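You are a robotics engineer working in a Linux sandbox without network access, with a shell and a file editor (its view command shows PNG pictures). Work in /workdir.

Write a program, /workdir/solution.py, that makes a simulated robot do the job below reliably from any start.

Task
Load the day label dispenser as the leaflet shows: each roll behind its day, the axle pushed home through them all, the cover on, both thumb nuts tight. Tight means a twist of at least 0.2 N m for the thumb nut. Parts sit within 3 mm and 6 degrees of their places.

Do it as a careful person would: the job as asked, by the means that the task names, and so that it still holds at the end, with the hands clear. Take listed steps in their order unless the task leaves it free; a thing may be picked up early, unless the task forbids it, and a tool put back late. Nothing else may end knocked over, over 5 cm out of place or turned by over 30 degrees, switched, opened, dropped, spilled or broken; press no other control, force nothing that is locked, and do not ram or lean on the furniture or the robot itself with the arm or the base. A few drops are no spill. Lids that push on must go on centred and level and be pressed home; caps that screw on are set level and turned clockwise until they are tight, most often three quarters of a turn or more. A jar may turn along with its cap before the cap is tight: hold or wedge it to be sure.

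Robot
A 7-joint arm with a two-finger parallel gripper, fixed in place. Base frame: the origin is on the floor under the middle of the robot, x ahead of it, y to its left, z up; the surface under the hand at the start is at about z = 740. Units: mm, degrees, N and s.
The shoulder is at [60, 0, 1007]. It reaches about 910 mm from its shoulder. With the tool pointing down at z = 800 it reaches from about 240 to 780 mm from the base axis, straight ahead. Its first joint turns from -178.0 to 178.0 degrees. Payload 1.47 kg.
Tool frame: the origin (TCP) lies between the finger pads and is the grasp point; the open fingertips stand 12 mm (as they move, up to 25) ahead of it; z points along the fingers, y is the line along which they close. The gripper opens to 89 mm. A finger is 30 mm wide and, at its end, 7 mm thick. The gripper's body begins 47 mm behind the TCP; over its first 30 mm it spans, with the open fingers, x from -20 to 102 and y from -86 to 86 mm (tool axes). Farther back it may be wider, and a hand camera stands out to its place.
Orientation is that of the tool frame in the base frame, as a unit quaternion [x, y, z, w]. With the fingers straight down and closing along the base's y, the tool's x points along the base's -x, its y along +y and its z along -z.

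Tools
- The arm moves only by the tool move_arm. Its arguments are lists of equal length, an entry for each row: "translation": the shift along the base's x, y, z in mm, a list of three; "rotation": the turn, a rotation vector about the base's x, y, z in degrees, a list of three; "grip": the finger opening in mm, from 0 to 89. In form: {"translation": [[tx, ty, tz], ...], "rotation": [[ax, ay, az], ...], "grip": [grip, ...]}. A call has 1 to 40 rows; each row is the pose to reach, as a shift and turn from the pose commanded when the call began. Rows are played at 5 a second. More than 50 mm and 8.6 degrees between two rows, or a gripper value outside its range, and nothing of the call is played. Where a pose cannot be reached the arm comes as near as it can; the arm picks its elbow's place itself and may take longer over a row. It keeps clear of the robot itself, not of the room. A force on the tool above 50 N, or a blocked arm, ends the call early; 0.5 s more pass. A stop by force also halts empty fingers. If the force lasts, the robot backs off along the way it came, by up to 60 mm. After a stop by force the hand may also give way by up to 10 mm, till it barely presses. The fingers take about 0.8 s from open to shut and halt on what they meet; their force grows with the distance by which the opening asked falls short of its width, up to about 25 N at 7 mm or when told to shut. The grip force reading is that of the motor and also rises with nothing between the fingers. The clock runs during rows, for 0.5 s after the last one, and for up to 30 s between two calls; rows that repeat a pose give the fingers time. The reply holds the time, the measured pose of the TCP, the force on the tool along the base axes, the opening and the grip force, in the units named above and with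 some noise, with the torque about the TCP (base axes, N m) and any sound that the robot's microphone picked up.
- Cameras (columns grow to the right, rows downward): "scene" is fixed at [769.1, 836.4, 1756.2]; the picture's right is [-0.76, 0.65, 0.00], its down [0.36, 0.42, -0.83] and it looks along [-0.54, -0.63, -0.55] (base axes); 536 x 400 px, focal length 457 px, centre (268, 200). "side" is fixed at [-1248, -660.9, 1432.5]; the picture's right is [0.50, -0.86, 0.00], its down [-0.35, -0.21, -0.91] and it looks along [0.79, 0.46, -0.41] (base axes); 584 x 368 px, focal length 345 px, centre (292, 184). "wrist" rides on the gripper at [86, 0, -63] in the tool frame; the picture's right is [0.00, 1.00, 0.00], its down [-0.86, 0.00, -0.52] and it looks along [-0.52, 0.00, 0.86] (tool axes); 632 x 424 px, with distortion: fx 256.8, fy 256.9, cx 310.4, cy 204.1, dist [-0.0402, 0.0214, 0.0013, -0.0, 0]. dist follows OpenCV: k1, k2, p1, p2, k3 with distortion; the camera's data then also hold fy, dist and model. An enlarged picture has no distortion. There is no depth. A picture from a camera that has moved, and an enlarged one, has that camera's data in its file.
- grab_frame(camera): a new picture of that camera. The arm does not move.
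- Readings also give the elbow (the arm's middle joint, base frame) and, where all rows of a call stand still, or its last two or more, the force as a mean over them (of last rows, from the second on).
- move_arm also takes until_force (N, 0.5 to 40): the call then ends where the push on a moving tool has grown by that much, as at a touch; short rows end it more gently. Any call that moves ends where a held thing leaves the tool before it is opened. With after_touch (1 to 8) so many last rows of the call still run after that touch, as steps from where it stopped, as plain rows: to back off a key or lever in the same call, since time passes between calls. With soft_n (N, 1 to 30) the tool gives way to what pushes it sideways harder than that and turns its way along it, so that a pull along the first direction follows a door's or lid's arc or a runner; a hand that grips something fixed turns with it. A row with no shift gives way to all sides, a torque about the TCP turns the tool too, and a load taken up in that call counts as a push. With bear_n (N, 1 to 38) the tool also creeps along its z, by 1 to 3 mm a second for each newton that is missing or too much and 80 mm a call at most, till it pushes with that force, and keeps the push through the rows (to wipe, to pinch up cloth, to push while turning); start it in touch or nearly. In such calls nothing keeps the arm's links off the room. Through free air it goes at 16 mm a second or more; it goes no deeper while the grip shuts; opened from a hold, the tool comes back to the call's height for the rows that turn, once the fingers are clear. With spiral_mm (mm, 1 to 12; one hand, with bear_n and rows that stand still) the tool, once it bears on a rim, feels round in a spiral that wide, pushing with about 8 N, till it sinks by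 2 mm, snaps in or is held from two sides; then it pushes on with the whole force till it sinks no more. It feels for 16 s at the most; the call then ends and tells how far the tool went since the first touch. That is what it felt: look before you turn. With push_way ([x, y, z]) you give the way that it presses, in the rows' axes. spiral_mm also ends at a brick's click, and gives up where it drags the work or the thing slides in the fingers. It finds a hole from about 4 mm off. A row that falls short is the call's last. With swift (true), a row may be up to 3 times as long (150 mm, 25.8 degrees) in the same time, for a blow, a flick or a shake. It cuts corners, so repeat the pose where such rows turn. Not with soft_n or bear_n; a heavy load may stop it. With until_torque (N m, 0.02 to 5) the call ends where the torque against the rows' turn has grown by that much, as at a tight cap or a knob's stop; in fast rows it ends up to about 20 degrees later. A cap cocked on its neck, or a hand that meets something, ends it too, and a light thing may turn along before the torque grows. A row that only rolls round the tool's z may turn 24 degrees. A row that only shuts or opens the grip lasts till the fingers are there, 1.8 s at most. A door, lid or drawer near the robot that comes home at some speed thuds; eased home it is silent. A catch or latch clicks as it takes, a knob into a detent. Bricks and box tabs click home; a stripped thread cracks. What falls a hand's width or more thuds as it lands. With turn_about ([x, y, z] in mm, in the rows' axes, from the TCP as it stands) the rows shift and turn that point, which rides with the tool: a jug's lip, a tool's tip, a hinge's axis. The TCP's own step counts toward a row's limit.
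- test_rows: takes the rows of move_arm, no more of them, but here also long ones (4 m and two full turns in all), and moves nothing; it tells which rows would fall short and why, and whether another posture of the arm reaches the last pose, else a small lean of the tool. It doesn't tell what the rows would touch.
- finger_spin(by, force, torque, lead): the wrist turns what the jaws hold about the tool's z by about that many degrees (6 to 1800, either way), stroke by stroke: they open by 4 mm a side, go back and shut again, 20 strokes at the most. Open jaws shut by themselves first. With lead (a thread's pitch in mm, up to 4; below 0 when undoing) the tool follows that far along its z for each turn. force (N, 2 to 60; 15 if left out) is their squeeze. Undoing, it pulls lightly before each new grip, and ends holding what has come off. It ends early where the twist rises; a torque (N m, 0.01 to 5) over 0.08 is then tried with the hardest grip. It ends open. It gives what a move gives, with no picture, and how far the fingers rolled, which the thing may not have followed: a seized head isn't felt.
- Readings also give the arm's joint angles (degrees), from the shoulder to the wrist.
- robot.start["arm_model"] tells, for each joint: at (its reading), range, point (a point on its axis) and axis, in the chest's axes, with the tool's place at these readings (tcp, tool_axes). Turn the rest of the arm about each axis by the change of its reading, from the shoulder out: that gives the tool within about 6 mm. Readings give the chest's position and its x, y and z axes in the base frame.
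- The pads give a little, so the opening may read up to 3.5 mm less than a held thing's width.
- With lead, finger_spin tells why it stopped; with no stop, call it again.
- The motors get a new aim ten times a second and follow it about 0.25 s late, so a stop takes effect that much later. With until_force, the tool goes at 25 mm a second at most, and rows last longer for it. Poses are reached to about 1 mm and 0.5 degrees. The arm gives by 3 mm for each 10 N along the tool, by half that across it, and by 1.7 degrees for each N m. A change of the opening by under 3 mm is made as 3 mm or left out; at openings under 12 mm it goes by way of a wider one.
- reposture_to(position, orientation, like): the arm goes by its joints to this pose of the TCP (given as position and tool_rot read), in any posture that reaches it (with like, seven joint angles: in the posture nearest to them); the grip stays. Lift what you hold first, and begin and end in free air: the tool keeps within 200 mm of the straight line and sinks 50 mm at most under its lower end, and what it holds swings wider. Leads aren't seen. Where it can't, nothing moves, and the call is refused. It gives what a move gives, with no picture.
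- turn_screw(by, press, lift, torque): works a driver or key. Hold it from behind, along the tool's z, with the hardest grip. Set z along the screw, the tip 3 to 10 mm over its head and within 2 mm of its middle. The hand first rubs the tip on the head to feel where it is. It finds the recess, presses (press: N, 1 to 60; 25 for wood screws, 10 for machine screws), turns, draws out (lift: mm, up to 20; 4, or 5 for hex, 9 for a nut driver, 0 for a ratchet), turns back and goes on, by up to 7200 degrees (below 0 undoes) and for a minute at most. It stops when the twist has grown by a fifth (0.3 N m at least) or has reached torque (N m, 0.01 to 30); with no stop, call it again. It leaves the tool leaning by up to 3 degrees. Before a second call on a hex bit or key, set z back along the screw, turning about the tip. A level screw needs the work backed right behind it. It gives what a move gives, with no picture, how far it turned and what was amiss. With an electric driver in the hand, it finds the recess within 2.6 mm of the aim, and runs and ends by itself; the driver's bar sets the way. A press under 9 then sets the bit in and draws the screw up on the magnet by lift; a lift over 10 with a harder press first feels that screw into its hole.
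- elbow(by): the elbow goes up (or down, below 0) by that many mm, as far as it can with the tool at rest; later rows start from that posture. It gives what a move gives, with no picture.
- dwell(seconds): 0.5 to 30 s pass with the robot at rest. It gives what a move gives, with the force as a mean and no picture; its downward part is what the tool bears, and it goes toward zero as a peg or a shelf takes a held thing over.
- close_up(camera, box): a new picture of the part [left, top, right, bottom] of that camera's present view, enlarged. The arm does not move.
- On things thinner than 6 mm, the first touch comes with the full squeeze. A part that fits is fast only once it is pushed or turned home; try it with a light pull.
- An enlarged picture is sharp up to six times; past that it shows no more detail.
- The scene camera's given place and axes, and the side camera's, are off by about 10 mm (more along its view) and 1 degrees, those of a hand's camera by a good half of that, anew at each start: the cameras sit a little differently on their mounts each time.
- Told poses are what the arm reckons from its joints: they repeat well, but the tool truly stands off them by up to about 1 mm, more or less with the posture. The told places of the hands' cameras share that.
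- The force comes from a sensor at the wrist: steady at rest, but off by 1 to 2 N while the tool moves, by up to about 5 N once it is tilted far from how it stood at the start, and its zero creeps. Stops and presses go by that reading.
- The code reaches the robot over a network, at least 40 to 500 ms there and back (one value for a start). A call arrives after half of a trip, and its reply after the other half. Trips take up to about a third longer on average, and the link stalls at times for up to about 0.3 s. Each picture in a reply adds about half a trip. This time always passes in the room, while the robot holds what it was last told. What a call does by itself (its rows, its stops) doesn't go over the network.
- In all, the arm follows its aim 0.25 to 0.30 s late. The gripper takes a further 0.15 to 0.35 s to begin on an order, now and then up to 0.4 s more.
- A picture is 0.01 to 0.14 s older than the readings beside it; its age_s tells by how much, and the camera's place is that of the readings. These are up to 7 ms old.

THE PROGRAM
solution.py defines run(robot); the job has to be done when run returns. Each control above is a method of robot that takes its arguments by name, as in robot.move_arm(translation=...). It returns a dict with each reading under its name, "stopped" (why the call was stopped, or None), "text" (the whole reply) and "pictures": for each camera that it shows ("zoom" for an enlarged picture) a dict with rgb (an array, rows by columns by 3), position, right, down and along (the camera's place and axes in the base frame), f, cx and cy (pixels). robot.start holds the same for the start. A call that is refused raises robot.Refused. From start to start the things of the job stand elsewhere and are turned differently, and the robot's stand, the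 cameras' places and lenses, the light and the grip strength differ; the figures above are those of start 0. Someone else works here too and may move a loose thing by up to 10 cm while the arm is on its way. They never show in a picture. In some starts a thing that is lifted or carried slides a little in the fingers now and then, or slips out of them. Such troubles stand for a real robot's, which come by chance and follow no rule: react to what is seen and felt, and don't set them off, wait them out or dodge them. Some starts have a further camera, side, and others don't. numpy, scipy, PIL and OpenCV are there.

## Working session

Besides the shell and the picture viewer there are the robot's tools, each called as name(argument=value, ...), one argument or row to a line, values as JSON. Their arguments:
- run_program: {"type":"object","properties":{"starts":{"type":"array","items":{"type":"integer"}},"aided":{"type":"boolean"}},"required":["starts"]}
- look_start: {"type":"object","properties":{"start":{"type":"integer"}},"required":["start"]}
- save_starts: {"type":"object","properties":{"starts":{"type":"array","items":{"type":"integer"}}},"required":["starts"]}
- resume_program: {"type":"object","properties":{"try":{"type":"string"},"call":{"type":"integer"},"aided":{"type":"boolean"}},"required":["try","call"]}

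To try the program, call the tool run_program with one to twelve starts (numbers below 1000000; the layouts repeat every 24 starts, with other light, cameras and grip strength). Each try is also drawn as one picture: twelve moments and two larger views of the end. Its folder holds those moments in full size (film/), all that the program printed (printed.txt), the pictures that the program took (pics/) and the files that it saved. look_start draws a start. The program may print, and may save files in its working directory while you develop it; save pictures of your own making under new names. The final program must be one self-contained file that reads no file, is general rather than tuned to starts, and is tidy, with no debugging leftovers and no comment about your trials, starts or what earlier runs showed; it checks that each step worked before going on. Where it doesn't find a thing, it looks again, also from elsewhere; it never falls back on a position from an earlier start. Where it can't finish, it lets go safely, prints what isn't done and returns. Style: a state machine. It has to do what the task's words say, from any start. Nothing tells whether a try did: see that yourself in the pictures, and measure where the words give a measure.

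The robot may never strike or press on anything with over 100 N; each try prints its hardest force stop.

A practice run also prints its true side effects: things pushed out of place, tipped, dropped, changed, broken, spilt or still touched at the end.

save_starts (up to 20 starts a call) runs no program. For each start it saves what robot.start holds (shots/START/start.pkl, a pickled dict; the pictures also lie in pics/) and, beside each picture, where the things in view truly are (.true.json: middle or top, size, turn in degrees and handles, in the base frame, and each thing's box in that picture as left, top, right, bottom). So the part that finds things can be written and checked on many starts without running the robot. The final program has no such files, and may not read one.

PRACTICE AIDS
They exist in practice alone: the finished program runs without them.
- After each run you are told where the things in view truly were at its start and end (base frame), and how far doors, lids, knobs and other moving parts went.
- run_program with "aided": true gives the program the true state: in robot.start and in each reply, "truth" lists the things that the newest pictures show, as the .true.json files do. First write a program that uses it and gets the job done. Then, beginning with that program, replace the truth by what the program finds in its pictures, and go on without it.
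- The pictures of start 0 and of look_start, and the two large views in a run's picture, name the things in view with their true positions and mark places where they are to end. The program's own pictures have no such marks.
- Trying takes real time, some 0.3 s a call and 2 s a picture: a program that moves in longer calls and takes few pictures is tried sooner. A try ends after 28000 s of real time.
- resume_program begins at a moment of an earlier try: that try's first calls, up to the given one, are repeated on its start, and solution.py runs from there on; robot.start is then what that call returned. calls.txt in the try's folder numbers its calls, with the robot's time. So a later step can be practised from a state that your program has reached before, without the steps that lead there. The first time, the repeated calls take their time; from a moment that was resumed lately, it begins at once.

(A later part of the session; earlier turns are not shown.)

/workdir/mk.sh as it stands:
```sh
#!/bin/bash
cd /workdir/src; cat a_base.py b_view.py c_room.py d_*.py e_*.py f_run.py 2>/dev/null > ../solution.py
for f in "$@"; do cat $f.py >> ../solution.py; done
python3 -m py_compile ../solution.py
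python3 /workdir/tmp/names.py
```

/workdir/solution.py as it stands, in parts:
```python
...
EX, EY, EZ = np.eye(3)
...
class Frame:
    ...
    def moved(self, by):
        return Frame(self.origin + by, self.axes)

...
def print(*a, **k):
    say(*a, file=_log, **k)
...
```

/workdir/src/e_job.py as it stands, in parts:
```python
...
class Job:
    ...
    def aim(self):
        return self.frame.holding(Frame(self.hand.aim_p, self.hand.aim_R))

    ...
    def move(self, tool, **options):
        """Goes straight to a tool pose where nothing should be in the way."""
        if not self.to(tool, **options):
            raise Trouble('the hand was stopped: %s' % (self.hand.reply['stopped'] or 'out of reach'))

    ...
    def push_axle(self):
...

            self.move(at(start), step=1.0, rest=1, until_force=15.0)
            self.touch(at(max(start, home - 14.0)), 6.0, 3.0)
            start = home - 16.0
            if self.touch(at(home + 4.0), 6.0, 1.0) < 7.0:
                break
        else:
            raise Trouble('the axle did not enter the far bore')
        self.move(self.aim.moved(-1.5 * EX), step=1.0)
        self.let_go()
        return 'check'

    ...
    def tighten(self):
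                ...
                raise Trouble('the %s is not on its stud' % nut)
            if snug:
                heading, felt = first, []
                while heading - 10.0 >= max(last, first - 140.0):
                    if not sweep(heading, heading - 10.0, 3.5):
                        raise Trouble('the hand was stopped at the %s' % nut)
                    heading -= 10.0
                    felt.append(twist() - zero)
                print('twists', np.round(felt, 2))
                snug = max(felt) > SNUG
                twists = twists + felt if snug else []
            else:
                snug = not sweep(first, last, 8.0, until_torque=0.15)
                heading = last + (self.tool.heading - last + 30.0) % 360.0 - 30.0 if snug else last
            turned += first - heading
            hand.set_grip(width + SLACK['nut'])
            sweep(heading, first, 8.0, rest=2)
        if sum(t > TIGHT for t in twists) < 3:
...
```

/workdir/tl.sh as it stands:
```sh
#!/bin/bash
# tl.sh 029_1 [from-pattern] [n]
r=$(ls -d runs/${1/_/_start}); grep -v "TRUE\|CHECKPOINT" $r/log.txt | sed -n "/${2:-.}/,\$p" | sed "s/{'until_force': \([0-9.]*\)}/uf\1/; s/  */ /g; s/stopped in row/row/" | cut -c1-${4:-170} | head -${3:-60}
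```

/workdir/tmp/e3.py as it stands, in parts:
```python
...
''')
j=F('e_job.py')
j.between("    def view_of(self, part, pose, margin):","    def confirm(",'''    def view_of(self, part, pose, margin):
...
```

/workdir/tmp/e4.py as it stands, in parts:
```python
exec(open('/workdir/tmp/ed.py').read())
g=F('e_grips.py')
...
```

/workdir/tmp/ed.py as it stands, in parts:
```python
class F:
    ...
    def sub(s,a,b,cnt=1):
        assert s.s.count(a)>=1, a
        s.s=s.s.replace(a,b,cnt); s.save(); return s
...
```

View /workdir/tmp/a.png

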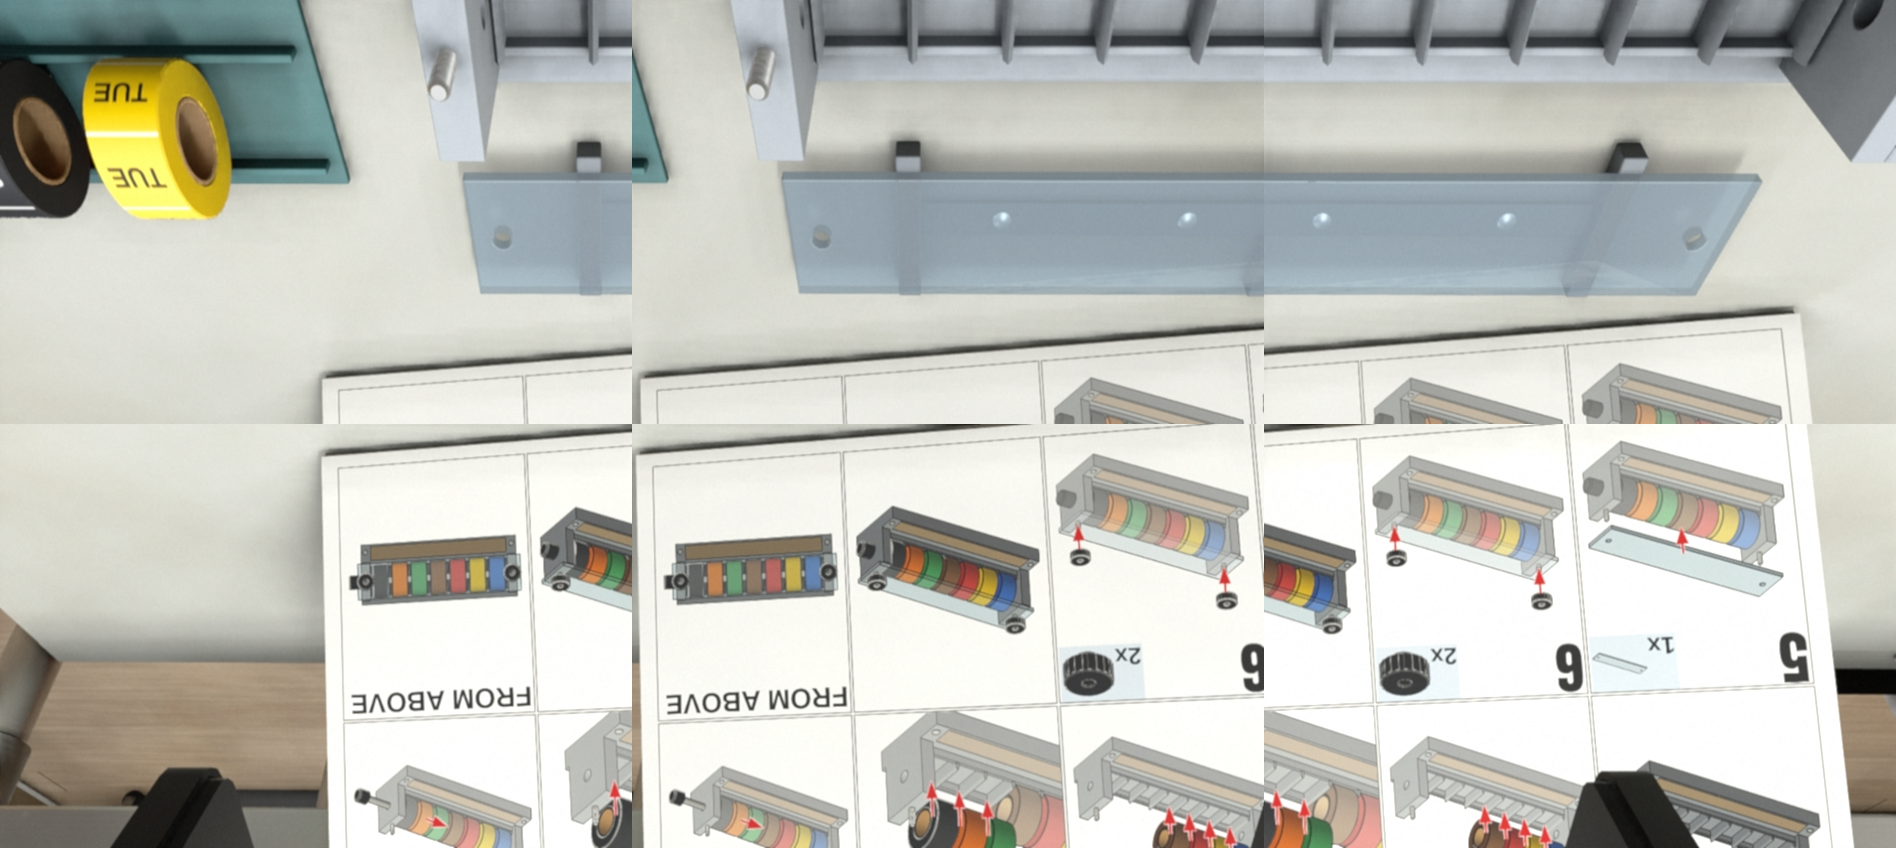

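```bash
cd /workdir; ./tl.sh 048_82 "STATE push_axle" 22 190; ./tl.sh 048_77 "STATE push_axle" 22 190; grep -h FINAL runs/048_*/log.txt
```

```text
STATE push_axle axle t=437
 [184 t=445.3] 35 p=[-198.2 0.5 131.8] F=[ 0.2 -0.2 0.6] M=[0.03 0.05 0. ] w=59.9 gf=0.0 j=[-2, 29, -22, 96, 10, 56, 61] 
 MEASURE w0185 axle q 1.48 [-70.4 0.6 43.5] moved [-0.2 0.6 -0. ] [-0. -0. -0.2] h -0.2 z -2.2 err [-1.4 0.5 -0.1] true yaw 179.8 tilt 11
 [186 t=447.7] 4 p=[-198.5 1.2 116.5] F=[ 0.3 -0.2 0.6] M=[-0.02 0.06 0.01] w=36.0 gf=0.0 j=[-3, 30, -22, 97, 11, 54, 61] 
 [187 t=451.4] 14 uf5.0 p=[-200.4 1.3 61.5] F=[ 0.2 -0.1 1.1] M=[-0.01 0.04 0.01] w=36.0 gf=0.1 j=[-4, 35, -20, 98, 13, 47, 59] 
 [188 t=453.6] 4 p=[-200.4 1.2 61.6] F=[ 0.2 -0.1 1. ] M=[-0.01 0.03 0.01] w=21.2 gf=28.0 j=[-4, 35, -20, 98, 13, 47, 59] 
 [189 t=455.5] 5 uf15.0 p=[-201.3 0.2 58.5] F=[0. 0.7 1. ] M=[-0.1 0.12 0.02] w=21.2 gf=27.7 j=[-6, 36, -19, 97, 15, 48, 57] 
 [190 t=459.4] 15 uf6.0 p=[-156.9 -0.1 58.9] F=[0.1 0.1 3.5] M=[-0.08 0.08 0.01] w=21.2 gf=28.3 j=[-1, 33, -19, 102, 14, 46, 62] 
 [191 t=464.0] 18 uf6.0 p=[-144.3 0.1 59.2] F=[-1.4 -0.8 2. ] M=[-0.04 0.13 0. ] w=21.2 gf=28.3 j=[0, 32, -19, 103, 13, 45, 64] row 18: TOUCH 
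 [192 t=466.3] 6 uf6.0 p=[-144.3 0. 59.3] F=[-0.3 0. 1.2] M=[-0.03 0.16 0.01] w=21.2 gf=28.2 j=[0, 32, -19, 103, 13, 46, 64] row 6: TOUCH 
 [193 t=467.6] 2 p=[-144.8 0.1 59.1] F=[ 1.4 -0.2 2.7] M=[-0.05 0.09 0. ] w=21.2 gf=28.0 j=[0, 32, -19, 103, 14, 45, 63] 
 [194 t=469.7] 4 p=[-146.2 0.2 58.4] F=[0.6 0.1 1.3] M=[-0.04 0.03 0. ] w=34.7 gf=0.1 j=[0, 32, -19, 103, 14, 46, 63] 
 [195 t=473.0] 6 uf10.0 p=[-145.7 -0.1 118.5] F=[-0.1 0.1 0.2] M=[-0.03 0. 0. ] w=34.7 gf=0.0 j=[0, 27, -21, 101, 11, 53, 65] 
STATE check axle t=473
 MEASURE w0197 axle q 0.91 [-14.9 -0.5 46. ] moved [-2.4 -0.5 -0. ] [ 0. 0. -0.] h -0.0 z -0.0 err [-0.9 0.6 1.4] true yaw 179.8 tilt 11
STATE choose axle t=475
 [198 t=477.0] 1 p=[-110. -0.1 162.1] F=[0.2 0.2 0.8] M=[-0.06 0.03 0. ] w=34.7 gf=0.1 j=[4, 22, -21, 100, 9, 58, 71] 
STATE take cover t=477
 [199 t=480.9] 8 p=[ -42.9 -102.5 104.6] F=[ 0.1 -0. 0.2] M=[-0.03 0.02 0. ] w=85.7 gf=0.0 j=[5, 43, -16, 75, 12, 62, 77] 
 MEASURE w0200 cover q 1.00 [ -0.6 -102. 15.2] moved [-1.8 0.6 0.4] [-0.1 -0.8 0.3] h 0.0 z 0.5 err [-1.3 0.1 0.6] true yaw 179.8 tilt 0
 [201 t=483.9] 4 p=[ -46.4 -101.6 84.9] F=[0.4 0.1 0.4] M=[-0.06 0.04 0.01] w=63.5 gf=0.1 j=[4, 45, -16, 77, 13, 59, 76] 
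 [202 t=487.6] 14 uf5.0 p=[ -46. -101.9 29.6] F=[0.3 0.1 0.6] M=[-0.03 0.05 0.01] w=63.5 gf=0.0 j=[4, 49, -15, 78, 14, 53, 75] 
STATE push_axle axle t=447
 [193 t=448.8] 6 p=[-198.5 -0.5 131.9] F=[ 0. -0.6 -0.1] M=[ 0.02 0.02 -0.01] w=60.0 gf=0.1 j=[-67, 33, -3, 86, 0, 59, 65] 
 [194 t=450.0] 2 p=[-197.1 0.3 131.3] F=[ 0.1 -0.8 -0.1] M=[ 0.1 -0. -0.01] w=60.0 gf=0.0 j=[-66, 33, -3, 86, 0, 58, 65] 
 MEASURE w0195 axle q 1.45 [-70.4 -0.1 43.5] moved [ 0.3 -0.1 -0. ] [-0. -0. -0.1] h -0.1 z -2.2 err [-0.7 1.2 -0.4] true yaw 180.0 tilt 11
 [196 t=451.9] 4 p=[-198.2 0.2 115.5] F=[-0.1 -0.6 -0.1] M=[ 0.02 -0.05 0. ] w=36.0 gf=0.2 j=[-66, 34, -3, 87, 0, 56, 65] 
 [197 t=455.6] 14 uf5.0 p=[-199.9 0.2 60. ] F=[ 0.4 -0.3 0.3] M=[ 0.02 0.04 -0.01] w=36.0 gf=0.1 j=[-66, 39, -4, 89, 0, 50, 65] 
 [198 t=457.8] 4 p=[-200. 0.1 60.3] F=[ 0.2 -0.2 0.4] M=[ 0.01 -0. 0. ] w=21.6 gf=20.9 j=[-66, 39, -4, 89, 0, 50, 65] 
 [199 t=459.6] 5 uf15.0 p=[-200.3 -0.1 57.6] F=[ 0.3 -0.8 -0.1] M=[ 0.01 0.14 -0.06] w=21.6 gf=21.2 j=[-68, 40, -2, 88, 2, 51, 63] 
 [200 t=463.4] 15 uf6.0 p=[-157.1 0. 57.9] F=[-0.9 -1.2 2.3] M=[ 0.08 -0.01 -0.03] w=21.2 gf=21.0 j=[-64, 37, -2, 93, 1, 49, 66] 
 [201 t=468.1] 18 uf6.0 p=[-143.6 0.2 58.1] F=[-1.3 -1. 0.9] M=[ 0.04 -0.03 0.02] w=21.2 gf=21.0 j=[-62, 36, -3, 95, 1, 48, 68] row 18: TOUCH 
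 [202 t=470.1] 5 uf6.0 p=[-143.6 0.3 58.1] F=[-1.2 -0.6 0.3] M=[ 0.04 -0.02 0.04] w=21.2 gf=20.6 j=[-62, 35, -3, 95, 1, 48, 68] row 5: TOUCH 
 [203 t=471.3] 2 p=[-144. -0. 58.] F=[ 1.4 -0.8 2. ] M=[ 0.11 0.05 -0.06] w=21.2 gf=21.5 j=[-63, 36, -2, 95, 2, 48, 67] 
 [204 t=473.2] 4 p=[-145.2 0.2 57.5] F=[ 0.5 -0.6 0.6] M=[ 0.03 -0. -0.01] w=34.8 gf=0.1 j=[-63, 36, -3, 94, 1, 49, 67] 
 [205 t=476.4] 6 uf10.0 p=[-144.6 0. 117.9] F=[ 0.1 -0.4 -0.3] M=[ 0.03 0.01 -0.02] w=34.8 gf=0.1 j=[-62, 31, -3, 92, 2, 56, 67] 
STATE check axle t=476
 MEASURE w0207 axle q 0.91 [-14.5 0.6 46. ] moved [-2. 0.6 -0. ] [ 0. 0. -0.] h -0.0 z -0.0 err [-0. 0.6 1.1] true yaw 180.0 tilt 11
STATE choose axle t=478
 [208 t=479.8] 1 p=[-109.7 -2. 162.4] F=[-0.2 -0.4 0.1] M=[ 0.05 -0.08 -0.02] w=34.8 gf=0.1 j=[-58, 26, -4, 92, 1, 61, 75] 
STATE take cover t=480
 [209 t=489.4] 37 p=[170.1 -69.9 101.8] F=[ 0.4 -0.7 -0.7] M=[ 0.02 -0.01 -0.01] w=85.6 gf=0.1 j=[-55, 44, 29, 78, -25, 63, -74] 
 MEASURE w0210 cover q 0.99 [121.8 -77.7 13.4] moved [-0. -1.8 -1.5] [-0. 2. -1.4] h 6.6 z -4.4 err [-0.1 0.8 1.6] true yaw -173.0 tilt 4
 [211 t=492.1] 4 p=[172.5 -72.9 83.7] F=[ 0.3 -0.5 -0.1] M=[ 0.04 0.06 -0.02] w=63.6 gf=0.1 j=[-53, 46, 27, 77, -26, 63, -72] 
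FINAL rolls [1.4 1.8 0. ] axle [-1.3  0.4 -1. ] cover [0.4 0.4 0. ]
FINAL rolls [0.7 1.9 0. ] axle [-1.3 -1.  -1. ] cover [0.4 0.4 0. ]
FINAL rolls [1.2 1.8 0. ] axle [-2.   1.1 -1. ] cover [0.4 0.4 0. ]
FINAL rolls [0.  2.1 0. ] axle [-0.5  0.  -1. ] cover [ 1. -1.  0.]
FINAL rolls [1.  2.3 0. ] axle [-2.5 -1.  -1. ] cover [0. 0. 0.]
FINAL rolls [1. 2. 0.] axle [-0.5  0.  -1. ] cover [-0.  0.  0.]
FINAL rolls [0.9 1.9 1. ] axle [-0.6 -0.3 -1. ] cover [ 1.1 -0.4  0. ]
FINAL rolls [1.3 1.8 0. ] axle [-2.  -0.4 -1. ] cover [-0.4 -0.4  0. ]
FINAL rolls [0.  1.9 0. ] axle [-0.5 -1.  -1. ] cover [ 1. -0.  0.]
FINAL rolls [1.1 1.7 0. ] axle [-1.3 -1.  -1. ] cover [1.1 1.1 0. ]
FINAL rolls [1.  2.1 0. ] axle [-0.5  0.  -1. ] cover [-1.  1.  0.]
```

```bash
cd /workdir; cp -r src src_bak5; python3 - <<'E'
exec(open('/workdir/tmp/ed.py').read())
f=F('e_job.py')
f.sub("        self.move(self.aim.moved(-1.5 * EX), step=1.0)\n","")
f.sub("                print('twists', np.round(felt, 2))\n","")
E
./mk.sh dev md; grep -c . solution.py; cat tmp/ed.py
```

```text
1841
class F:
    def __init__(s,p): s.p='/workdir/src/'+p; s.s=open(s.p).read()
    def sub(s,a,b,cnt=1):
        assert s.s.count(a)>=1, a
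        s.s=s.s.replace(a,b,cnt); s.save(); return s
    def between(s,a,b,new):
        i=s.s.index(a); j=s.s.index(b,i) if b else len(s.s)
        s.s=s.s[:i]+new+s.s[j:]; s.save(); return s
    def save(s): open(s.p,'w').write(s.s)
```

run_program(
  starts=[3,7,10,16,20,5],
  aided=true,
)

```text
start 3: the program ran to its end; ended at 1947 s after 1179 calls; force stops 0; side effects: none; picture: runs/049_start3/film.png
truly, at the start (base frame, mm): blue label roll middle [161.0, -646.0, 770.0], turned -45.0 degrees; yellow label roll middle [281.0, -647.0, 770.0], turned -45.0 degrees; red label roll middle [121.0, -685.0, 770.0], turned -45.0 degrees; brown label roll middle [240.0, -567.0, 770.0], turned -45.0 degrees; green label roll middle [202.0, -726.0, 770.0], turned -45.0 degrees; orange label roll middle [200.0, -606.0, 770.0], turned -45.0 degrees; black label roll middle [241.0, -687.0, 770.0], turned -45.0 degrees; axle rod middle [225.0, -376.0, 748.0], turned -135.0 degrees; clear cover middle [523.0, -451.0, 755.0], turned -136.0 degrees; thumb nut middle [224.0, -493.0, 748.0], turned -160.0 degrees; thumb nut middle [151.0, -535.0, 748.0], turned -132.0 degrees
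truly, at the end (base frame, mm): blue label roll middle [475.0, -379.0, 786.0], turned -45.0 degrees; yellow label roll middle [453.0, -400.0, 786.0], turned -45.0 degrees; red label roll middle [431.0, -423.0, 786.0], turned -45.0 degrees; brown label roll middle [410.0, -445.0, 786.0], turned -45.0 degrees; green label roll middle [389.0, -468.0, 786.0], turned 134.0 degrees; orange label roll middle [365.0, -488.0, 786.0], turned -45.0 degrees; black label roll middle [343.0, -510.0, 786.0], turned -45.0 degrees; axle rod middle [401.0, -455.0, 785.0], turned -135.0 degrees; clear cover middle [410.0, -447.0, 821.0], turned -135.0 degrees; thumb nut middle [327.0, -528.0, 838.0], turned -46.0 degrees; thumb nut middle [493.0, -362.0, 838.0], turned -62.0 degrees; day label leaflet middle [560.0, -675.0, 873.0], turned -135.0 degrees

start 7: the program ran to its end; ended at 1290 s after 627 calls; force stops 0; side effects: none; picture: runs/049_start7/film.png
truly, at the start (base frame, mm): blue label roll middle [570.0, -243.0, 770.0], turned 0.0 degrees; yellow label roll middle [656.0, -159.0, 770.0], turned 0.0 degrees; red label roll middle [570.0, -299.0, 770.0], turned 0.0 degrees; brown label roll middle [570.0, -131.0, 770.0], turned 0.0 degrees; green label roll middle [656.0, -271.0, 770.0], turned 0.0 degrees; orange label roll middle [570.0, -187.0, 770.0], turned 0.0 degrees; black label roll middle [656.0, -215.0, 770.0], turned 0.0 degrees; axle rod middle [429.0, 25.0, 748.0], turned 128.0 degrees; clear cover middle [707.0, 75.0, 755.0], turned -90.0 degrees; thumb nut middle [388.0, -124.0, 748.0], turned -84.0 degrees; thumb nut middle [499.0, -236.0, 748.0], turned -75.0 degrees
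truly, at the end (base frame, mm): blue label roll middle [603.0, 168.0, 786.0], turned 0.0 degrees; yellow label roll middle [603.0, 136.0, 786.0], turned 0.0 degrees; red label roll middle [603.0, 105.0, 786.0], turned 0.0 degrees; brown label roll middle [603.0, 75.0, 786.0], turned 0.0 degrees; green label roll middle [603.0, 44.0, 786.0], turned 0.0 degrees; orange label roll middle [603.0, 13.0, 786.0], turned 0.0 degrees; black label roll middle [603.0, -17.0, 786.0], turned 0.0 degrees; axle rod middle [605.0, 62.0, 785.0], turned -90.0 degrees; clear cover middle [668.0, 65.0, 753.0], turned -90.0 degrees; thumb nut middle [388.0, -124.0, 748.0], turned -84.0 degrees; thumb nut middle [494.0, -233.0, 748.0], turned -70.0 degrees; bearing ring middle [550.0, 440.0, 745.0], turned -90.0 degrees; spacer sleeve middle [650.0, 440.0, 752.0], turned -90.0 degrees; spindle nut middle [750.0, 440.0, 749.0], turned -90.0 degrees; day label leaflet middle [881.0, -53.0, 873.0], turned -85.0 degrees
skipped cover 626

start 10: the program ran to its end; ended at 1595 s after 770 calls; force stops 0; side effects: none; picture: runs/049_start10/film.png
truly, at the start (base frame, mm): blue label roll middle [570.0, -343.0, 770.0], turned 0.0 degrees; yellow label roll middle [656.0, -259.0, 770.0], turned 0.0 degrees; red label roll middle [570.0, -399.0, 770.0], turned 0.0 degrees; brown label roll middle [570.0, -231.0, 770.0], turned 0.0 degrees; green label roll middle [656.0, -371.0, 770.0], turned 0.0 degrees; orange label roll middle [570.0, -287.0, 770.0], turned 0.0 degrees; black label roll middle [656.0, -315.0, 770.0], turned 0.0 degrees; axle rod middle [466.0, -81.0, 748.0], turned -59.0 degrees; clear cover middle [707.0, -25.0, 755.0], turned -90.0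 degrees; thumb nut middle [496.0, -246.0, 748.0], turned -110.0 degrees; thumb nut middle [502.0, -316.0, 748.0], turned -64.0 degrees
truly, at the end (base frame, mm): blue label roll middle [604.0, 68.0, 786.0], turned 0.0 degrees; yellow label roll middle [607.0, 37.0, 786.0], turned 180.0 degrees; red label roll middle [603.0, 6.0, 786.0], turned 0.0 degrees; brown label roll middle [603.0, -25.0, 786.0], turned 0.0 degrees; green label roll middle [603.0, -56.0, 786.0], turned 0.0 degrees; orange label roll middle [603.0, -87.0, 786.0], turned 0.0 degrees; black label roll middle [603.0, -117.0, 786.0], turned 0.0 degrees; axle rod middle [606.0, -38.0, 785.0], turned -90.0 degrees; clear cover middle [605.0, -25.0, 821.0], turned -90.0 degrees; thumb nut middle [605.0, -142.0, 838.0], turned 130.0 degrees; thumb nut middle [605.0, 92.0, 838.0], turned -16.0 degrees; day label leaflet middle [874.0, -30.0, 873.0], turned -84.0 degrees

start 16: the program ran to its end; ended at 1393 s after 620 calls; force stops 0; side effects: none; picture: runs/049_start16/film.png
truly, at the start (base frame, mm): blue label roll middle [161.0, -646.0, 770.0], turned -45.0 degrees; yellow label roll middle [281.0, -647.0, 770.0], turned -45.0 degrees; red label roll middle [121.0, -685.0, 770.0], turned -45.0 degrees; brown label roll middle [240.0, -567.0, 770.0], turned -45.0 degrees; green label roll middle [202.0, -726.0, 770.0], turned -45.0 degrees; orange label roll middle [200.0, -606.0, 770.0], turned -45.0 degrees; black label roll middle [242.0, -687.0, 770.0], turned -45.0 degrees; axle rod middle [260.0, -389.0, 748.0], turned 83.0 degrees; clear cover middle [510.0, -486.0, 755.0], turned -134.0 degrees; thumb nut middle [185.0, -529.0, 748.0], turned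 -169.0 degrees; thumb nut middle [117.0, -573.0, 748.0], turned -102.0 degrees
truly, at the end (base frame, mm): blue label roll middle [476.0, -381.0, 786.0], turned -45.0 degrees; yellow label roll middle [453.0, -401.0, 786.0], turned -45.0 degrees; red label roll middle [430.0, -423.0, 786.0], turned -45.0 degrees; brown label roll middle [409.0, -444.0, 786.0], turned -45.0 degrees; green label roll middle [387.0, -466.0, 786.0], turned -45.0 degrees; orange label roll middle [366.0, -488.0, 786.0], turned -45.0 degrees; black label roll middle [345.0, -513.0, 786.0], turned 136.0 degrees; axle rod middle [401.0, -454.0, 785.0], turned -135.0 degrees; clear cover middle [450.0, -495.0, 753.0], turned -135.0 degrees; thumb nut middle [185.0, -529.0, 748.0], turned -169.0 degrees; thumb nut middle [117.0, -573.0, 748.0], turned -102.0 degrees; day label leaflet middle [599.0, -653.0, 873.0], turned -142.0 degrees; spacer sleeve middle [700.0, -219.0, 752.0], turned -135.0 degrees; bearing ring middle [629.0, -148.0, 745.0], turned -135.0 degrees
skipped cover 619

start 20: the program ran to its end; ended at 2523 s after 1136 calls; force stops 0; side effects: none; picture: runs/049_start20/film.png
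truly, at the start (base frame, mm): blue label roll middle [457.0, 29.0, 770.0], turned -90.0 degrees; yellow label roll middle [541.0, -57.0, 770.0], turned -90.0 degrees; red label roll middle [401.0, 29.0, 770.0], turned -90.0 degrees; brown label roll middle [569.0, 29.0, 770.0], turned -90.0 degrees; green label roll middle [429.0, -57.0, 770.0], turned -90.0 degrees; orange label roll middle [513.0, 29.0, 770.0], turned -90.0 degrees; black label roll middle [485.0, -57.0, 770.0], turned -90.0 degrees; axle rod middle [805.0, 207.0, 750.0], turned -117.0 degrees; clear cover middle [741.0, -99.0, 755.0], turned 174.0 degrees; thumb nut middle [541.0, 146.0, 748.0], turned -178.0 degrees; thumb nut middle [540.0, 94.0, 748.0], turned 175.0 degrees; day label leaflet middle [671.0, -265.0, 873.0], turned 178.0 degrees
truly, at the end (base frame, mm): blue label roll middle [869.0, -4.0, 786.0], turned -90.0 degrees; yellow label roll middle [838.0, -7.0, 786.0], turned 90.0 degrees; red label roll middle [807.0, -4.0, 786.0], turned -90.0 degrees; brown label roll middle [775.0, -4.0, 786.0], turned -90.0 degrees; green label roll middle [744.0, -4.0, 786.0], turned -90.0 degrees; orange label roll middle [713.0, -4.0, 786.0], turned -90.0 degrees; black label roll middle [683.0, -4.0, 786.0], turned -90.0 degrees; axle rod middle [762.0, -5.0, 785.0], turned 180.0 degrees; clear cover middle [776.0, -5.0, 821.0], turned 180.0 degrees; thumb nut middle [892.0, -5.0, 838.0], turned -128.0 degrees; thumb nut middle [658.0, -5.0, 838.0], turned -103.0 degrees; day label leaflet middle [671.0, -292.0, 873.0], turned 175.0 degrees

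start 5: the program ran to its end; ended at 2358 s after 1292 calls; force stops 0; side effects: dl nut0 on the floor; picture: runs/049_start5/film.png
truly, at the start (base frame, mm): blue label roll middle [161.0, -646.0, 770.0], turned -45.0 degrees; yellow label roll middle [281.0, -647.0, 770.0], turned -45.0 degrees; red label roll middle [121.0, -685.0, 770.0], turned -45.0 degrees; brown label roll middle [240.0, -567.0, 770.0], turned -45.0 degrees; green label roll middle [202.0, -726.0, 770.0], turned -45.0 degrees; orange label roll middle [200.0, -606.0, 770.0], turned -45.0 degrees; black label roll middle [242.0, -687.0, 770.0], turned -45.0 degrees; axle rod middle [300.0, -226.0, 748.0], turned -71.0 degrees; clear cover middle [551.0, -414.0, 752.0], turned -128.0 degrees; thumb nut middle [149.0, -499.0, 748.0], turned -159.0 degrees; thumb nut middle [78.0, -441.0, 748.0], turned -156.0 degrees; day label leaflet middle [583.0, -687.0, 873.0], turned -134.0 degrees; bearing ring middle [629.0, -148.0, 745.0], turned -135.0 degrees; spacer sleeve middle [700.0, -219.0, 752.0], turned -135.0 degrees
truly, at the end (base frame, mm): blue label roll middle [475.0, -379.0, 786.0], turned -45.0 degrees; yellow label roll middle [452.0, -401.0, 786.0], turned -45.0 degrees; red label roll middle [431.0, -423.0, 786.0], turned -45.0 degrees; brown label roll middle [409.0, -444.0, 786.0], turned -45.0 degrees; green label roll middle [388.0, -466.0, 786.0], turned -45.0 degrees; orange label roll middle [365.0, -489.0, 786.0], turned -45.0 degrees; black label roll middle [343.0, -511.0, 786.0], turned -45.0 degrees; axle rod middle [401.0, -455.0, 785.0], turned -135.0 degrees; clear cover middle [411.0, -446.0, 821.0], turned -135.0 degrees; thumb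 nut middle [-5.0, -212.0, 8.0], turned 160.0 degrees; thumb nut middle [493.0, -363.0, 838.0], turned 135.0 degrees; day label leaflet middle [583.0, -687.0, 873.0], turned -134.0 degrees
skipped SUN nut 1289
```

```bash
cd /workdir; for s in 7 16 5; do echo == $s; grep -E "DROP|TROUBLE|PLACED|SKIPPED|Setback|TRUE clear" runs/049_start$s/log.txt | cut -c1-170 | tail -28; done
```

```text
== 7
TROUBLE fit_axle axle dropped
   TRUE clear cover [  -0.8 -116.2   14.8] yaw -169.2 tilt 0 [752.0, 758.0]  
Setback: dropped.
DROP axle row 8 of 15 [-301.   32.  140.] w 0.0
TROUBLE fit_axle axle dropped
   TRUE clear cover [  -0.8 -116.2   14.8] yaw -169.2 tilt 0 [752.0, 758.0]  
Setback: dropped.
PLACED axle 0
DROP cover row 4 of 6 [ 45.  -0. 140.] w 0.0
TROUBLE fit_cover cover dropped
   TRUE clear cover [-14.7 -72.1  14.8] yaw 175.8 tilt 0 [752.0, 758.0]  
Setback: dropped.
DROP cover row 2 of 5 [ 72. -38. 140.] w 0.0
TROUBLE fit_cover cover dropped
   TRUE clear cover [-11.6 -63.1  12.8] yaw 179.8 tilt 22 [740.0, 767.0]  
Setback: dropped.
TROUBLE take cover the cover cannot be reached where it lies
Setback: the cover cannot be reached where it lies.
TROUBLE take cover the cover cannot be reached where it lies
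Setback: the cover cannot be reached where it lies.
TROUBLE take cover the cover cannot be reached where it lies
Setback: the cover cannot be reached where it lies.
TROUBLE take cover the cover cannot be reached where it lies
Setback: the cover cannot be reached where it lies.
TROUBLE take cover the cover cannot be reached where it lies
Setback: the cover cannot be reached where it lies.
SKIPPED cover
   TRUE clear cover [-11.6 -63.1  12.8] yaw 179.8 tilt 22 [740.0, 767.0]  
== 16
PLACED axle 0
DROP cover row 3 of 6 [-33. -34. 140.] w 0.0
TROUBLE fit_cover cover dropped
   TRUE clear cover [ 30.3 -69.1  14.5] yaw 178.1 tilt 0 [752.0, 758.0]  
Setback: dropped.
TROUBLE take cover the cover has left the fingers
Setback: the cover has left the fingers.
Setback: the cover needs a better grip.
DROP cover row 4 of 6 [-45.  -0. 140.] w 0.0
TROUBLE fit_cover cover dropped
   TRUE clear cover [  -7.8 -108.7   14.5] yaw -173.9 tilt 180 [752.0, 758.0]  
Setback: dropped.
DROP cover row 3 of 6 [-48. -38. 140.] w 0.0
TROUBLE fit_cover cover dropped
   TRUE clear cover [ -7.9 -62.1  12.5] yaw -179.9 tilt 158 [740.0, 767.0]  
Setback: dropped.
TROUBLE take cover the cover cannot be reached where it lies
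Setback: the cover cannot be reached where it lies.
TROUBLE take cover the cover cannot be reached where it lies
Setback: the cover cannot be reached where it lies.
TROUBLE take cover the cover cannot be reached where it lies
Setback: the cover cannot be reached where it lies.
TROUBLE take cover the cover cannot be reached where it lies
Setback: the cover cannot be reached where it lies.
TROUBLE take cover the cover cannot be reached where it lies
Setback: the cover cannot be reached where it lies.
SKIPPED cover
   TRUE clear cover [ -7.9 -62.1  12.5] yaw -179.9 tilt 158 [740.0, 767.0]  
== 5
   TRUE clear cover [ 75.4 -91.   15.1] yaw -179.0 tilt 180 [752.0, 758.0]  
Setback: dropped.
DROP cover row 1 of 7 [ 31. -92. 140.] w 0.0
TROUBLE fit_cover cover dropped
   TRUE clear cover [ 76.2 -84.6  15.1] yaw -175.0 tilt 180 [752.0, 758.0]  
Setback: dropped.
PLACED cover 0
DROP MON nut row 3 of 16 [-199.  187.  140.] w 0.0
TROUBLE fit_nut MON nut dropped
   TRUE clear cover [-0.8 -0.4 81.1] yaw 180.0 tilt 180 [818.0, 824.0]  
Setback: dropped.
DROP MON nut row 11 of 13 [117.  -0. 140.] w 0.0
TROUBLE fit_nut MON nut dropped
   TRUE clear cover [-0.8 -0.4 81.1] yaw 180.0 tilt 180 [818.0, 824.0]  
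Setback: dropped.
Setback: the MON nut needs a better grip.
TROUBLE search SUN nut the arm was stopped on its way: out of reach
Setback: the arm was stopped on its way: out of reach.
TROUBLE search SUN nut the SUN nut was not found
Setback: the SUN nut was not found.
TROUBLE search SUN nut the SUN nut was not found
Setback: the SUN nut was not found.
TROUBLE take SUN nut the SUN nut cannot be reached where it lies
Setback: the SUN nut cannot be reached where it lies.
TROUBLE search SUN nut the SUN nut was not found
Setback: the SUN nut was not found.
SKIPPED SUN nut
   TRUE clear cover [-0.8 -0.4 81.1] yaw 180.0 tilt 180 [818.0, 824.0]  
```

```bash
cd /workdir; for s in 3 10 20; do echo == $s; grep -E "DROP|TROUBLE|PLACED|SKIPPED|Setback" runs/049_start$s/log.txt | grep -v "dropped\|roll 0" | cut -c1-150 ; done
```

```text
== 3
DROP axle row 1 of 10 [-153.  180.  140.] w 0.0
DROP axle row 8 of 10 [-338.   -0.  140.] w 0.0
TROUBLE search axle the axle was not found
Setback: the axle was not found.
TROUBLE search axle the axle was not found
Setback: the axle was not found.
TROUBLE search axle the axle was not found
Setback: the axle was not found.
TROUBLE search axle the axle was not found
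Setback: the axle was not found.
Setback: the axle needs a better grip.
DROP axle row 6 of 10 [-273.   43.  140.] w 0.0
PLACED axle 0
DROP cover row 4 of 6 [-45.   0. 140.] w 0.0
DROP cover row 3 of 6 [ 45. -32. 140.] w 0.0
DROP cover row 2 of 6 [-43. -62. 140.] w 0.0
PLACED cover 0
DROP MON nut row 8 of 12 [ 44.  20. 140.] w 0.0
DROP MON nut row 12 of 15 [ 80.   6. 140.] w 0.0
TROUBLE take SUN nut the fingers met something beside the SUN nut
Setback: the fingers met something beside the SUN nut.
Setback: the SUN nut needs a better grip.
DROP SUN nut row 12 of 31 [-160.   98.  165.] w 0.0
Setback: the SUN nut needs a better grip.
DROP SUN nut row 5 of 31 [-172.  132.  165.] w 0.0
Setback: the SUN nut needs a better grip.
== 10
TROUBLE take yellow roll the hand was stopped: stopped in row 6: the held thing left the tool; the commanded pose is now the measured one
Setback: the hand was stopped: stopped in row 6: the held thing left the tool; the commanded pose is now the measured one.
PLACED yellow roll 1
DROP axle row 6 of 10 [-268.   20.  140.] w 0.0
DROP axle row 4 of 10 [-310.   20.  165.] w 0.0
DROP axle row 3 of 8 [-302.   20.  140.] w 0.0
Setback: the axle needs a better grip.
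TROUBLE take axle the axle has left the fingers
Setback: the axle has left the fingers.
TROUBLE push_axle axle the hand was stopped: stopped in row 5: the force on the tool changed by as much as was asked; the commanded pose now lies on t
Setback: the hand was stopped: stopped in row 5: the force on the tool changed by as much as was asked; the commanded pose now lies on the row's line,
PLACED axle 3
DROP cover row 2 of 6 [-46. -68. 140.] w 0.0
DROP cover row 1 of 6 [-45. -90. 140.] w 0.0
DROP cover row 1 of 6 [-48. -97. 140.] w 0.0
PLACED cover 0
DROP MON nut row 10 of 15 [  8.   8. 140.] w 0.0
DROP MON nut row 6 of 12 [ 68.   1. 153.] w 0.0
DROP SUN nut row 3 of 7 [-174.   52.  140.] w 0.0
DROP SUN nut row 4 of 10 [-104.  140.  140.] w 0.0
TROUBLE take SUN nut the SUN nut is no longer where it was
Setback: the SUN nut is no longer where it was.
Setback: the SUN nut needs a better grip.
== 20
DROP axle row 7 of 15 [-167.   56.  140.] w 0.0
DROP axle row 3 of 12 [-162.   62.  140.] w 0.0
TROUBLE search axle the axle was not found
Setback: the axle was not found.
TROUBLE take axle the fingers met something beside the axle
Setback: the fingers met something beside the axle.
DROP axle row 2 of 9 [-204.  120.  140.] w 0.0
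PLACED axle 0
DROP cover row 3 of 6 [ 30. -34. 140.] w 0.0
DROP cover row 2 of 6 [ 27. -64. 140.] w 0.0
TROUBLE take cover the cover is no longer where it was
Setback: the cover is no longer where it was.
TROUBLE take cover the fingers met something beside the cover
Setback: the fingers met something beside the cover.
DROP cover row 5 of 7 [ -3.   2. 140.] w 0.0
PLACED cover 0
TROUBLE take MON nut the MON nut is no longer where it was
Setback: the MON nut is no longer where it was.
TROUBLE take MON nut the MON nut is no longer where it was
Setback: the MON nut is no longer where it was.
Setback: the MON nut needs a better grip.
TROUBLE take MON nut the MON nut is no longer where it was
Setback: the MON nut is no longer where it was.
DROP MON nut row 3 of 41 [-154.  150.  165.] w 0.0
DROP MON nut row 6 of 12 [-11.  87. 165.] w 0.0
DROP SUN nut row 4 of 9 [-185.   87.  140.] w 0.0
TROUBLE take SUN nut the hand was stopped: out of reach
Setback: the hand was stopped: out of reach.
TROUBLE take SUN nut the hand was stopped: out of reach
Setback: the hand was stopped: out of reach.
TROUBLE take SUN nut the SUN nut cannot be reached where it lies
Setback: the SUN nut cannot be reached where it lies.
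Setback: the SUN nut needs a better grip.
Setback: the SUN nut needs a better grip.
DROP SUN nut row 6 of 8 [-117.   -0.  140.] w 0.0
```

```bash
cd /workdir; for d in runs/0[2-4]*_start*; do if ! grep -q "^DROP" $d/log.txt 2>/dev/null && grep -q "^END" $d/log.txt 2>/dev/null; then n=$(grep -c "left the tool\|left the fingers" $d/log.txt); echo "$d $(grep -E '^TROUBLE.*(left the tool|left the fingers)' $d/log.txt | cut -d' ' -f2-4 | tr '\n' ';') $(grep '^END' $d/log.txt | cut -c1-80)"; fi; done | grep ";" ; ls -d runs/0[2-4]*_start* | wc -l
```

```text
runs/035_start14 take blue roll; END fit_roll calls 149 t 295.4 ['blue roll', 'yellow roll', 'red roll', 'brown r
runs/035_start19 fit_nut SUN nut; END done calls 501 t 1130.8 []
runs/036_start53 fit_roll yellow roll; END take calls 198 t 381.8 ['yellow roll', 'red roll', 'brown roll', 'green roll
runs/036_start59 take MON nut; END done calls 385 t 1002.8 []
runs/048_start88 fit_roll red roll; END done calls 454 t 1089.4 []
runs/048_start95 fit_axle axle the;set_aside axle the; END done calls 464 t 1153.0 []
75
```

```bash
cd /workdir; grep -n -E "^STATE|^DROP|^TROUBLE|EXAMINE|TRUE axle" runs/049_start3/log.txt | sed -n '/DROP axle row 8/,/needs a better\|set_aside/p' | cut -c1-200 | head -60
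```

```text
244:DROP axle row 8 of 10 [-338.   -0.  140.] w 0.0
245:TROUBLE fit_axle axle dropped
253:   TRUE axle rod [-242.2    0.9   49.7] yaw -174.1 tilt 101 [741.0, 838.0] pitch 16.0 
259:STATE recover axle t=389
264:STATE choose axle t=394
265:STATE inspect axle t=394
266:STATE choose axle t=394
268:STATE survey axle t=394
325:STATE search axle t=450
331:  EXAMINE [268, 270, 272] axle q 0.47 [-242.2  -16.8   26.4] h -3 tilt 89 err [  0.  -17.7 -23.3] true yaw -174.1 tilt 101 0.7s
337:  EXAMINE [275, 277, 279] axle q 0.26 [-241.7    0.    25.6] h -170 tilt 91 err [  0.5  -0.9 -24.1] true yaw -174.1 tilt 101 0.5s
344:  EXAMINE [282, 284, 287] axle q 0.65 [-44.6  96.    9.7] h -1 tilt 91 err [197.6  95.1 -39.9] true yaw -174.1 tilt 101 0.6s
350:  EXAMINE [290, 292, 294] axle q 0.57 [45.5 99.2  0. ] h -0 tilt 92 err [287.7  98.2 -49.7] true yaw -174.1 tilt 101 0.6s
357:  EXAMINE [297, 299, 301] axle q 0.15 [-381.4   53.4   15.9] h 4 tilt 91 err [-139.2   52.4  -33.8] true yaw -174.1 tilt 101 0.7s
358:TROUBLE search axle the axle was not found
360:STATE recover axle t=528
365:STATE choose axle t=534
366:STATE inspect axle t=534
367:STATE choose axle t=534
369:STATE survey axle t=535
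424:STATE search axle t=590
432:  EXAMINE [382, 384, 386] axle q 0.81 [-236.3  -12.7   16.3] h -1 tilt 90 err [  5.9 -13.6 -33.3] true yaw -174.1 tilt 101 0.7s
438:  EXAMINE [389, 391, 393] axle q 0.11 [-245.3    8.9   13.7] h -169 tilt 92 err [ -3.1   8.  -36. ] true yaw -174.1 tilt 101 0.5s
445:  EXAMINE [396, 399, 401] axle q 0.41 [-57.5 105.   -2. ] h 178 tilt 95 err [184.7 104.1 -51.7] true yaw -174.1 tilt 101 0.7s
453:  EXAMINE [404, 407, 410] axle q 0.60 [-44.7  96.2   8.1] h -1 tilt 91 err [197.5  95.2 -41.5] true yaw -174.1 tilt 101 0.7s
460:  EXAMINE [413, 415, 417] axle q 0.24 [-245.5   -2.2   21.8] h 178 tilt 92 err [ -3.3  -3.2 -27.9] true yaw -174.1 tilt 101 0.5s
461:TROUBLE search axle the axle was not found
463:STATE recover axle t=673
468:STATE choose axle t=679
469:STATE inspect axle t=679
470:STATE choose axle t=679
472:STATE survey axle t=680
533:STATE search axle t=737
542:  EXAMINE [506, 509, 511] axle q 0.84 [-236.1  -11.2   20.9] h -0 tilt 88 err [  6.1 -12.1 -28.7] true yaw -174.1 tilt 101 0.7s
549:  EXAMINE [514, 516, 519] axle q 0.27 [-241.2    1.7   24.1] h -171 tilt 92 err [  1.    0.7 -25.5] true yaw -174.1 tilt 101 0.6s
556:  EXAMINE [522, 524, 527] axle q 0.57 [ 45.7 105.2  -2.1] h 0 tilt 94 err [287.9 104.3 -51.8] true yaw -174.1 tilt 101 0.7s
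562:  EXAMINE [530, 532, 534] axle q 0.48 [-58.6 105.1  -0.2] h 178 tilt 94 err [183.6 104.1 -49.8] true yaw -174.1 tilt 101 0.7s
570:  EXAMINE [537, 540, 542] axle q 0.57 [-44.5  96.1   9.3] h -1 tilt 91 err [197.7  95.2 -40.3] true yaw -174.1 tilt 101 0.7s
571:TROUBLE search axle the axle was not found
573:STATE recover axle t=823
578:STATE choose axle t=829
579:STATE inspect axle t=829
580:STATE choose axle t=829
582:STATE survey axle t=830
640:STATE search axle t=886
662:  EXAMINE [624, 626, 639] axle q 0.44 [-242.4  -18.4   24.6] h -4 tilt 90 err [ -0.2 -19.3 -25.1] true yaw -174.1 tilt 101 0.8s
668:  EXAMINE [642, 644, 646] axle q 0.29 [-243.     2.8   23. ] h -172 tilt 91 err [ -0.8   1.9 -26.6] true yaw -174.1 tilt 101 0.6s
674:  EXAMINE [649, 651, 653] axle q 0.66 [-44.8  99.7  11.5] h 1 tilt 89 err [197.3  98.8 -38.2] true yaw -174.1 tilt 101 0.6s
680:  EXAMINE [656, 658, 660] axle q 0.57 [45.6 98.8 -0.8] h -0 tilt 93 err [287.8  97.9 -50.5] true yaw -174.1 tilt 101 0.5s
681:TROUBLE search axle the axle was not found
683:STATE recover axle t=964
688:STATE choose axle t=970
689:STATE inspect axle t=970
690:STATE choose axle t=970
692:STATE survey axle t=970
735:STATE search axle t=1018
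743:  EXAMINE [726, 728, 730] axle q 0.77 [-239.    15.8   22.6] h 13 tilt 87 err [  3.2  14.8 -27.1] true yaw -174.1 tilt 101 0.7s
744:STATE choose axle t=1035
747:STATE take axle t=1037
759:STATE set_aside axle t=1064
```

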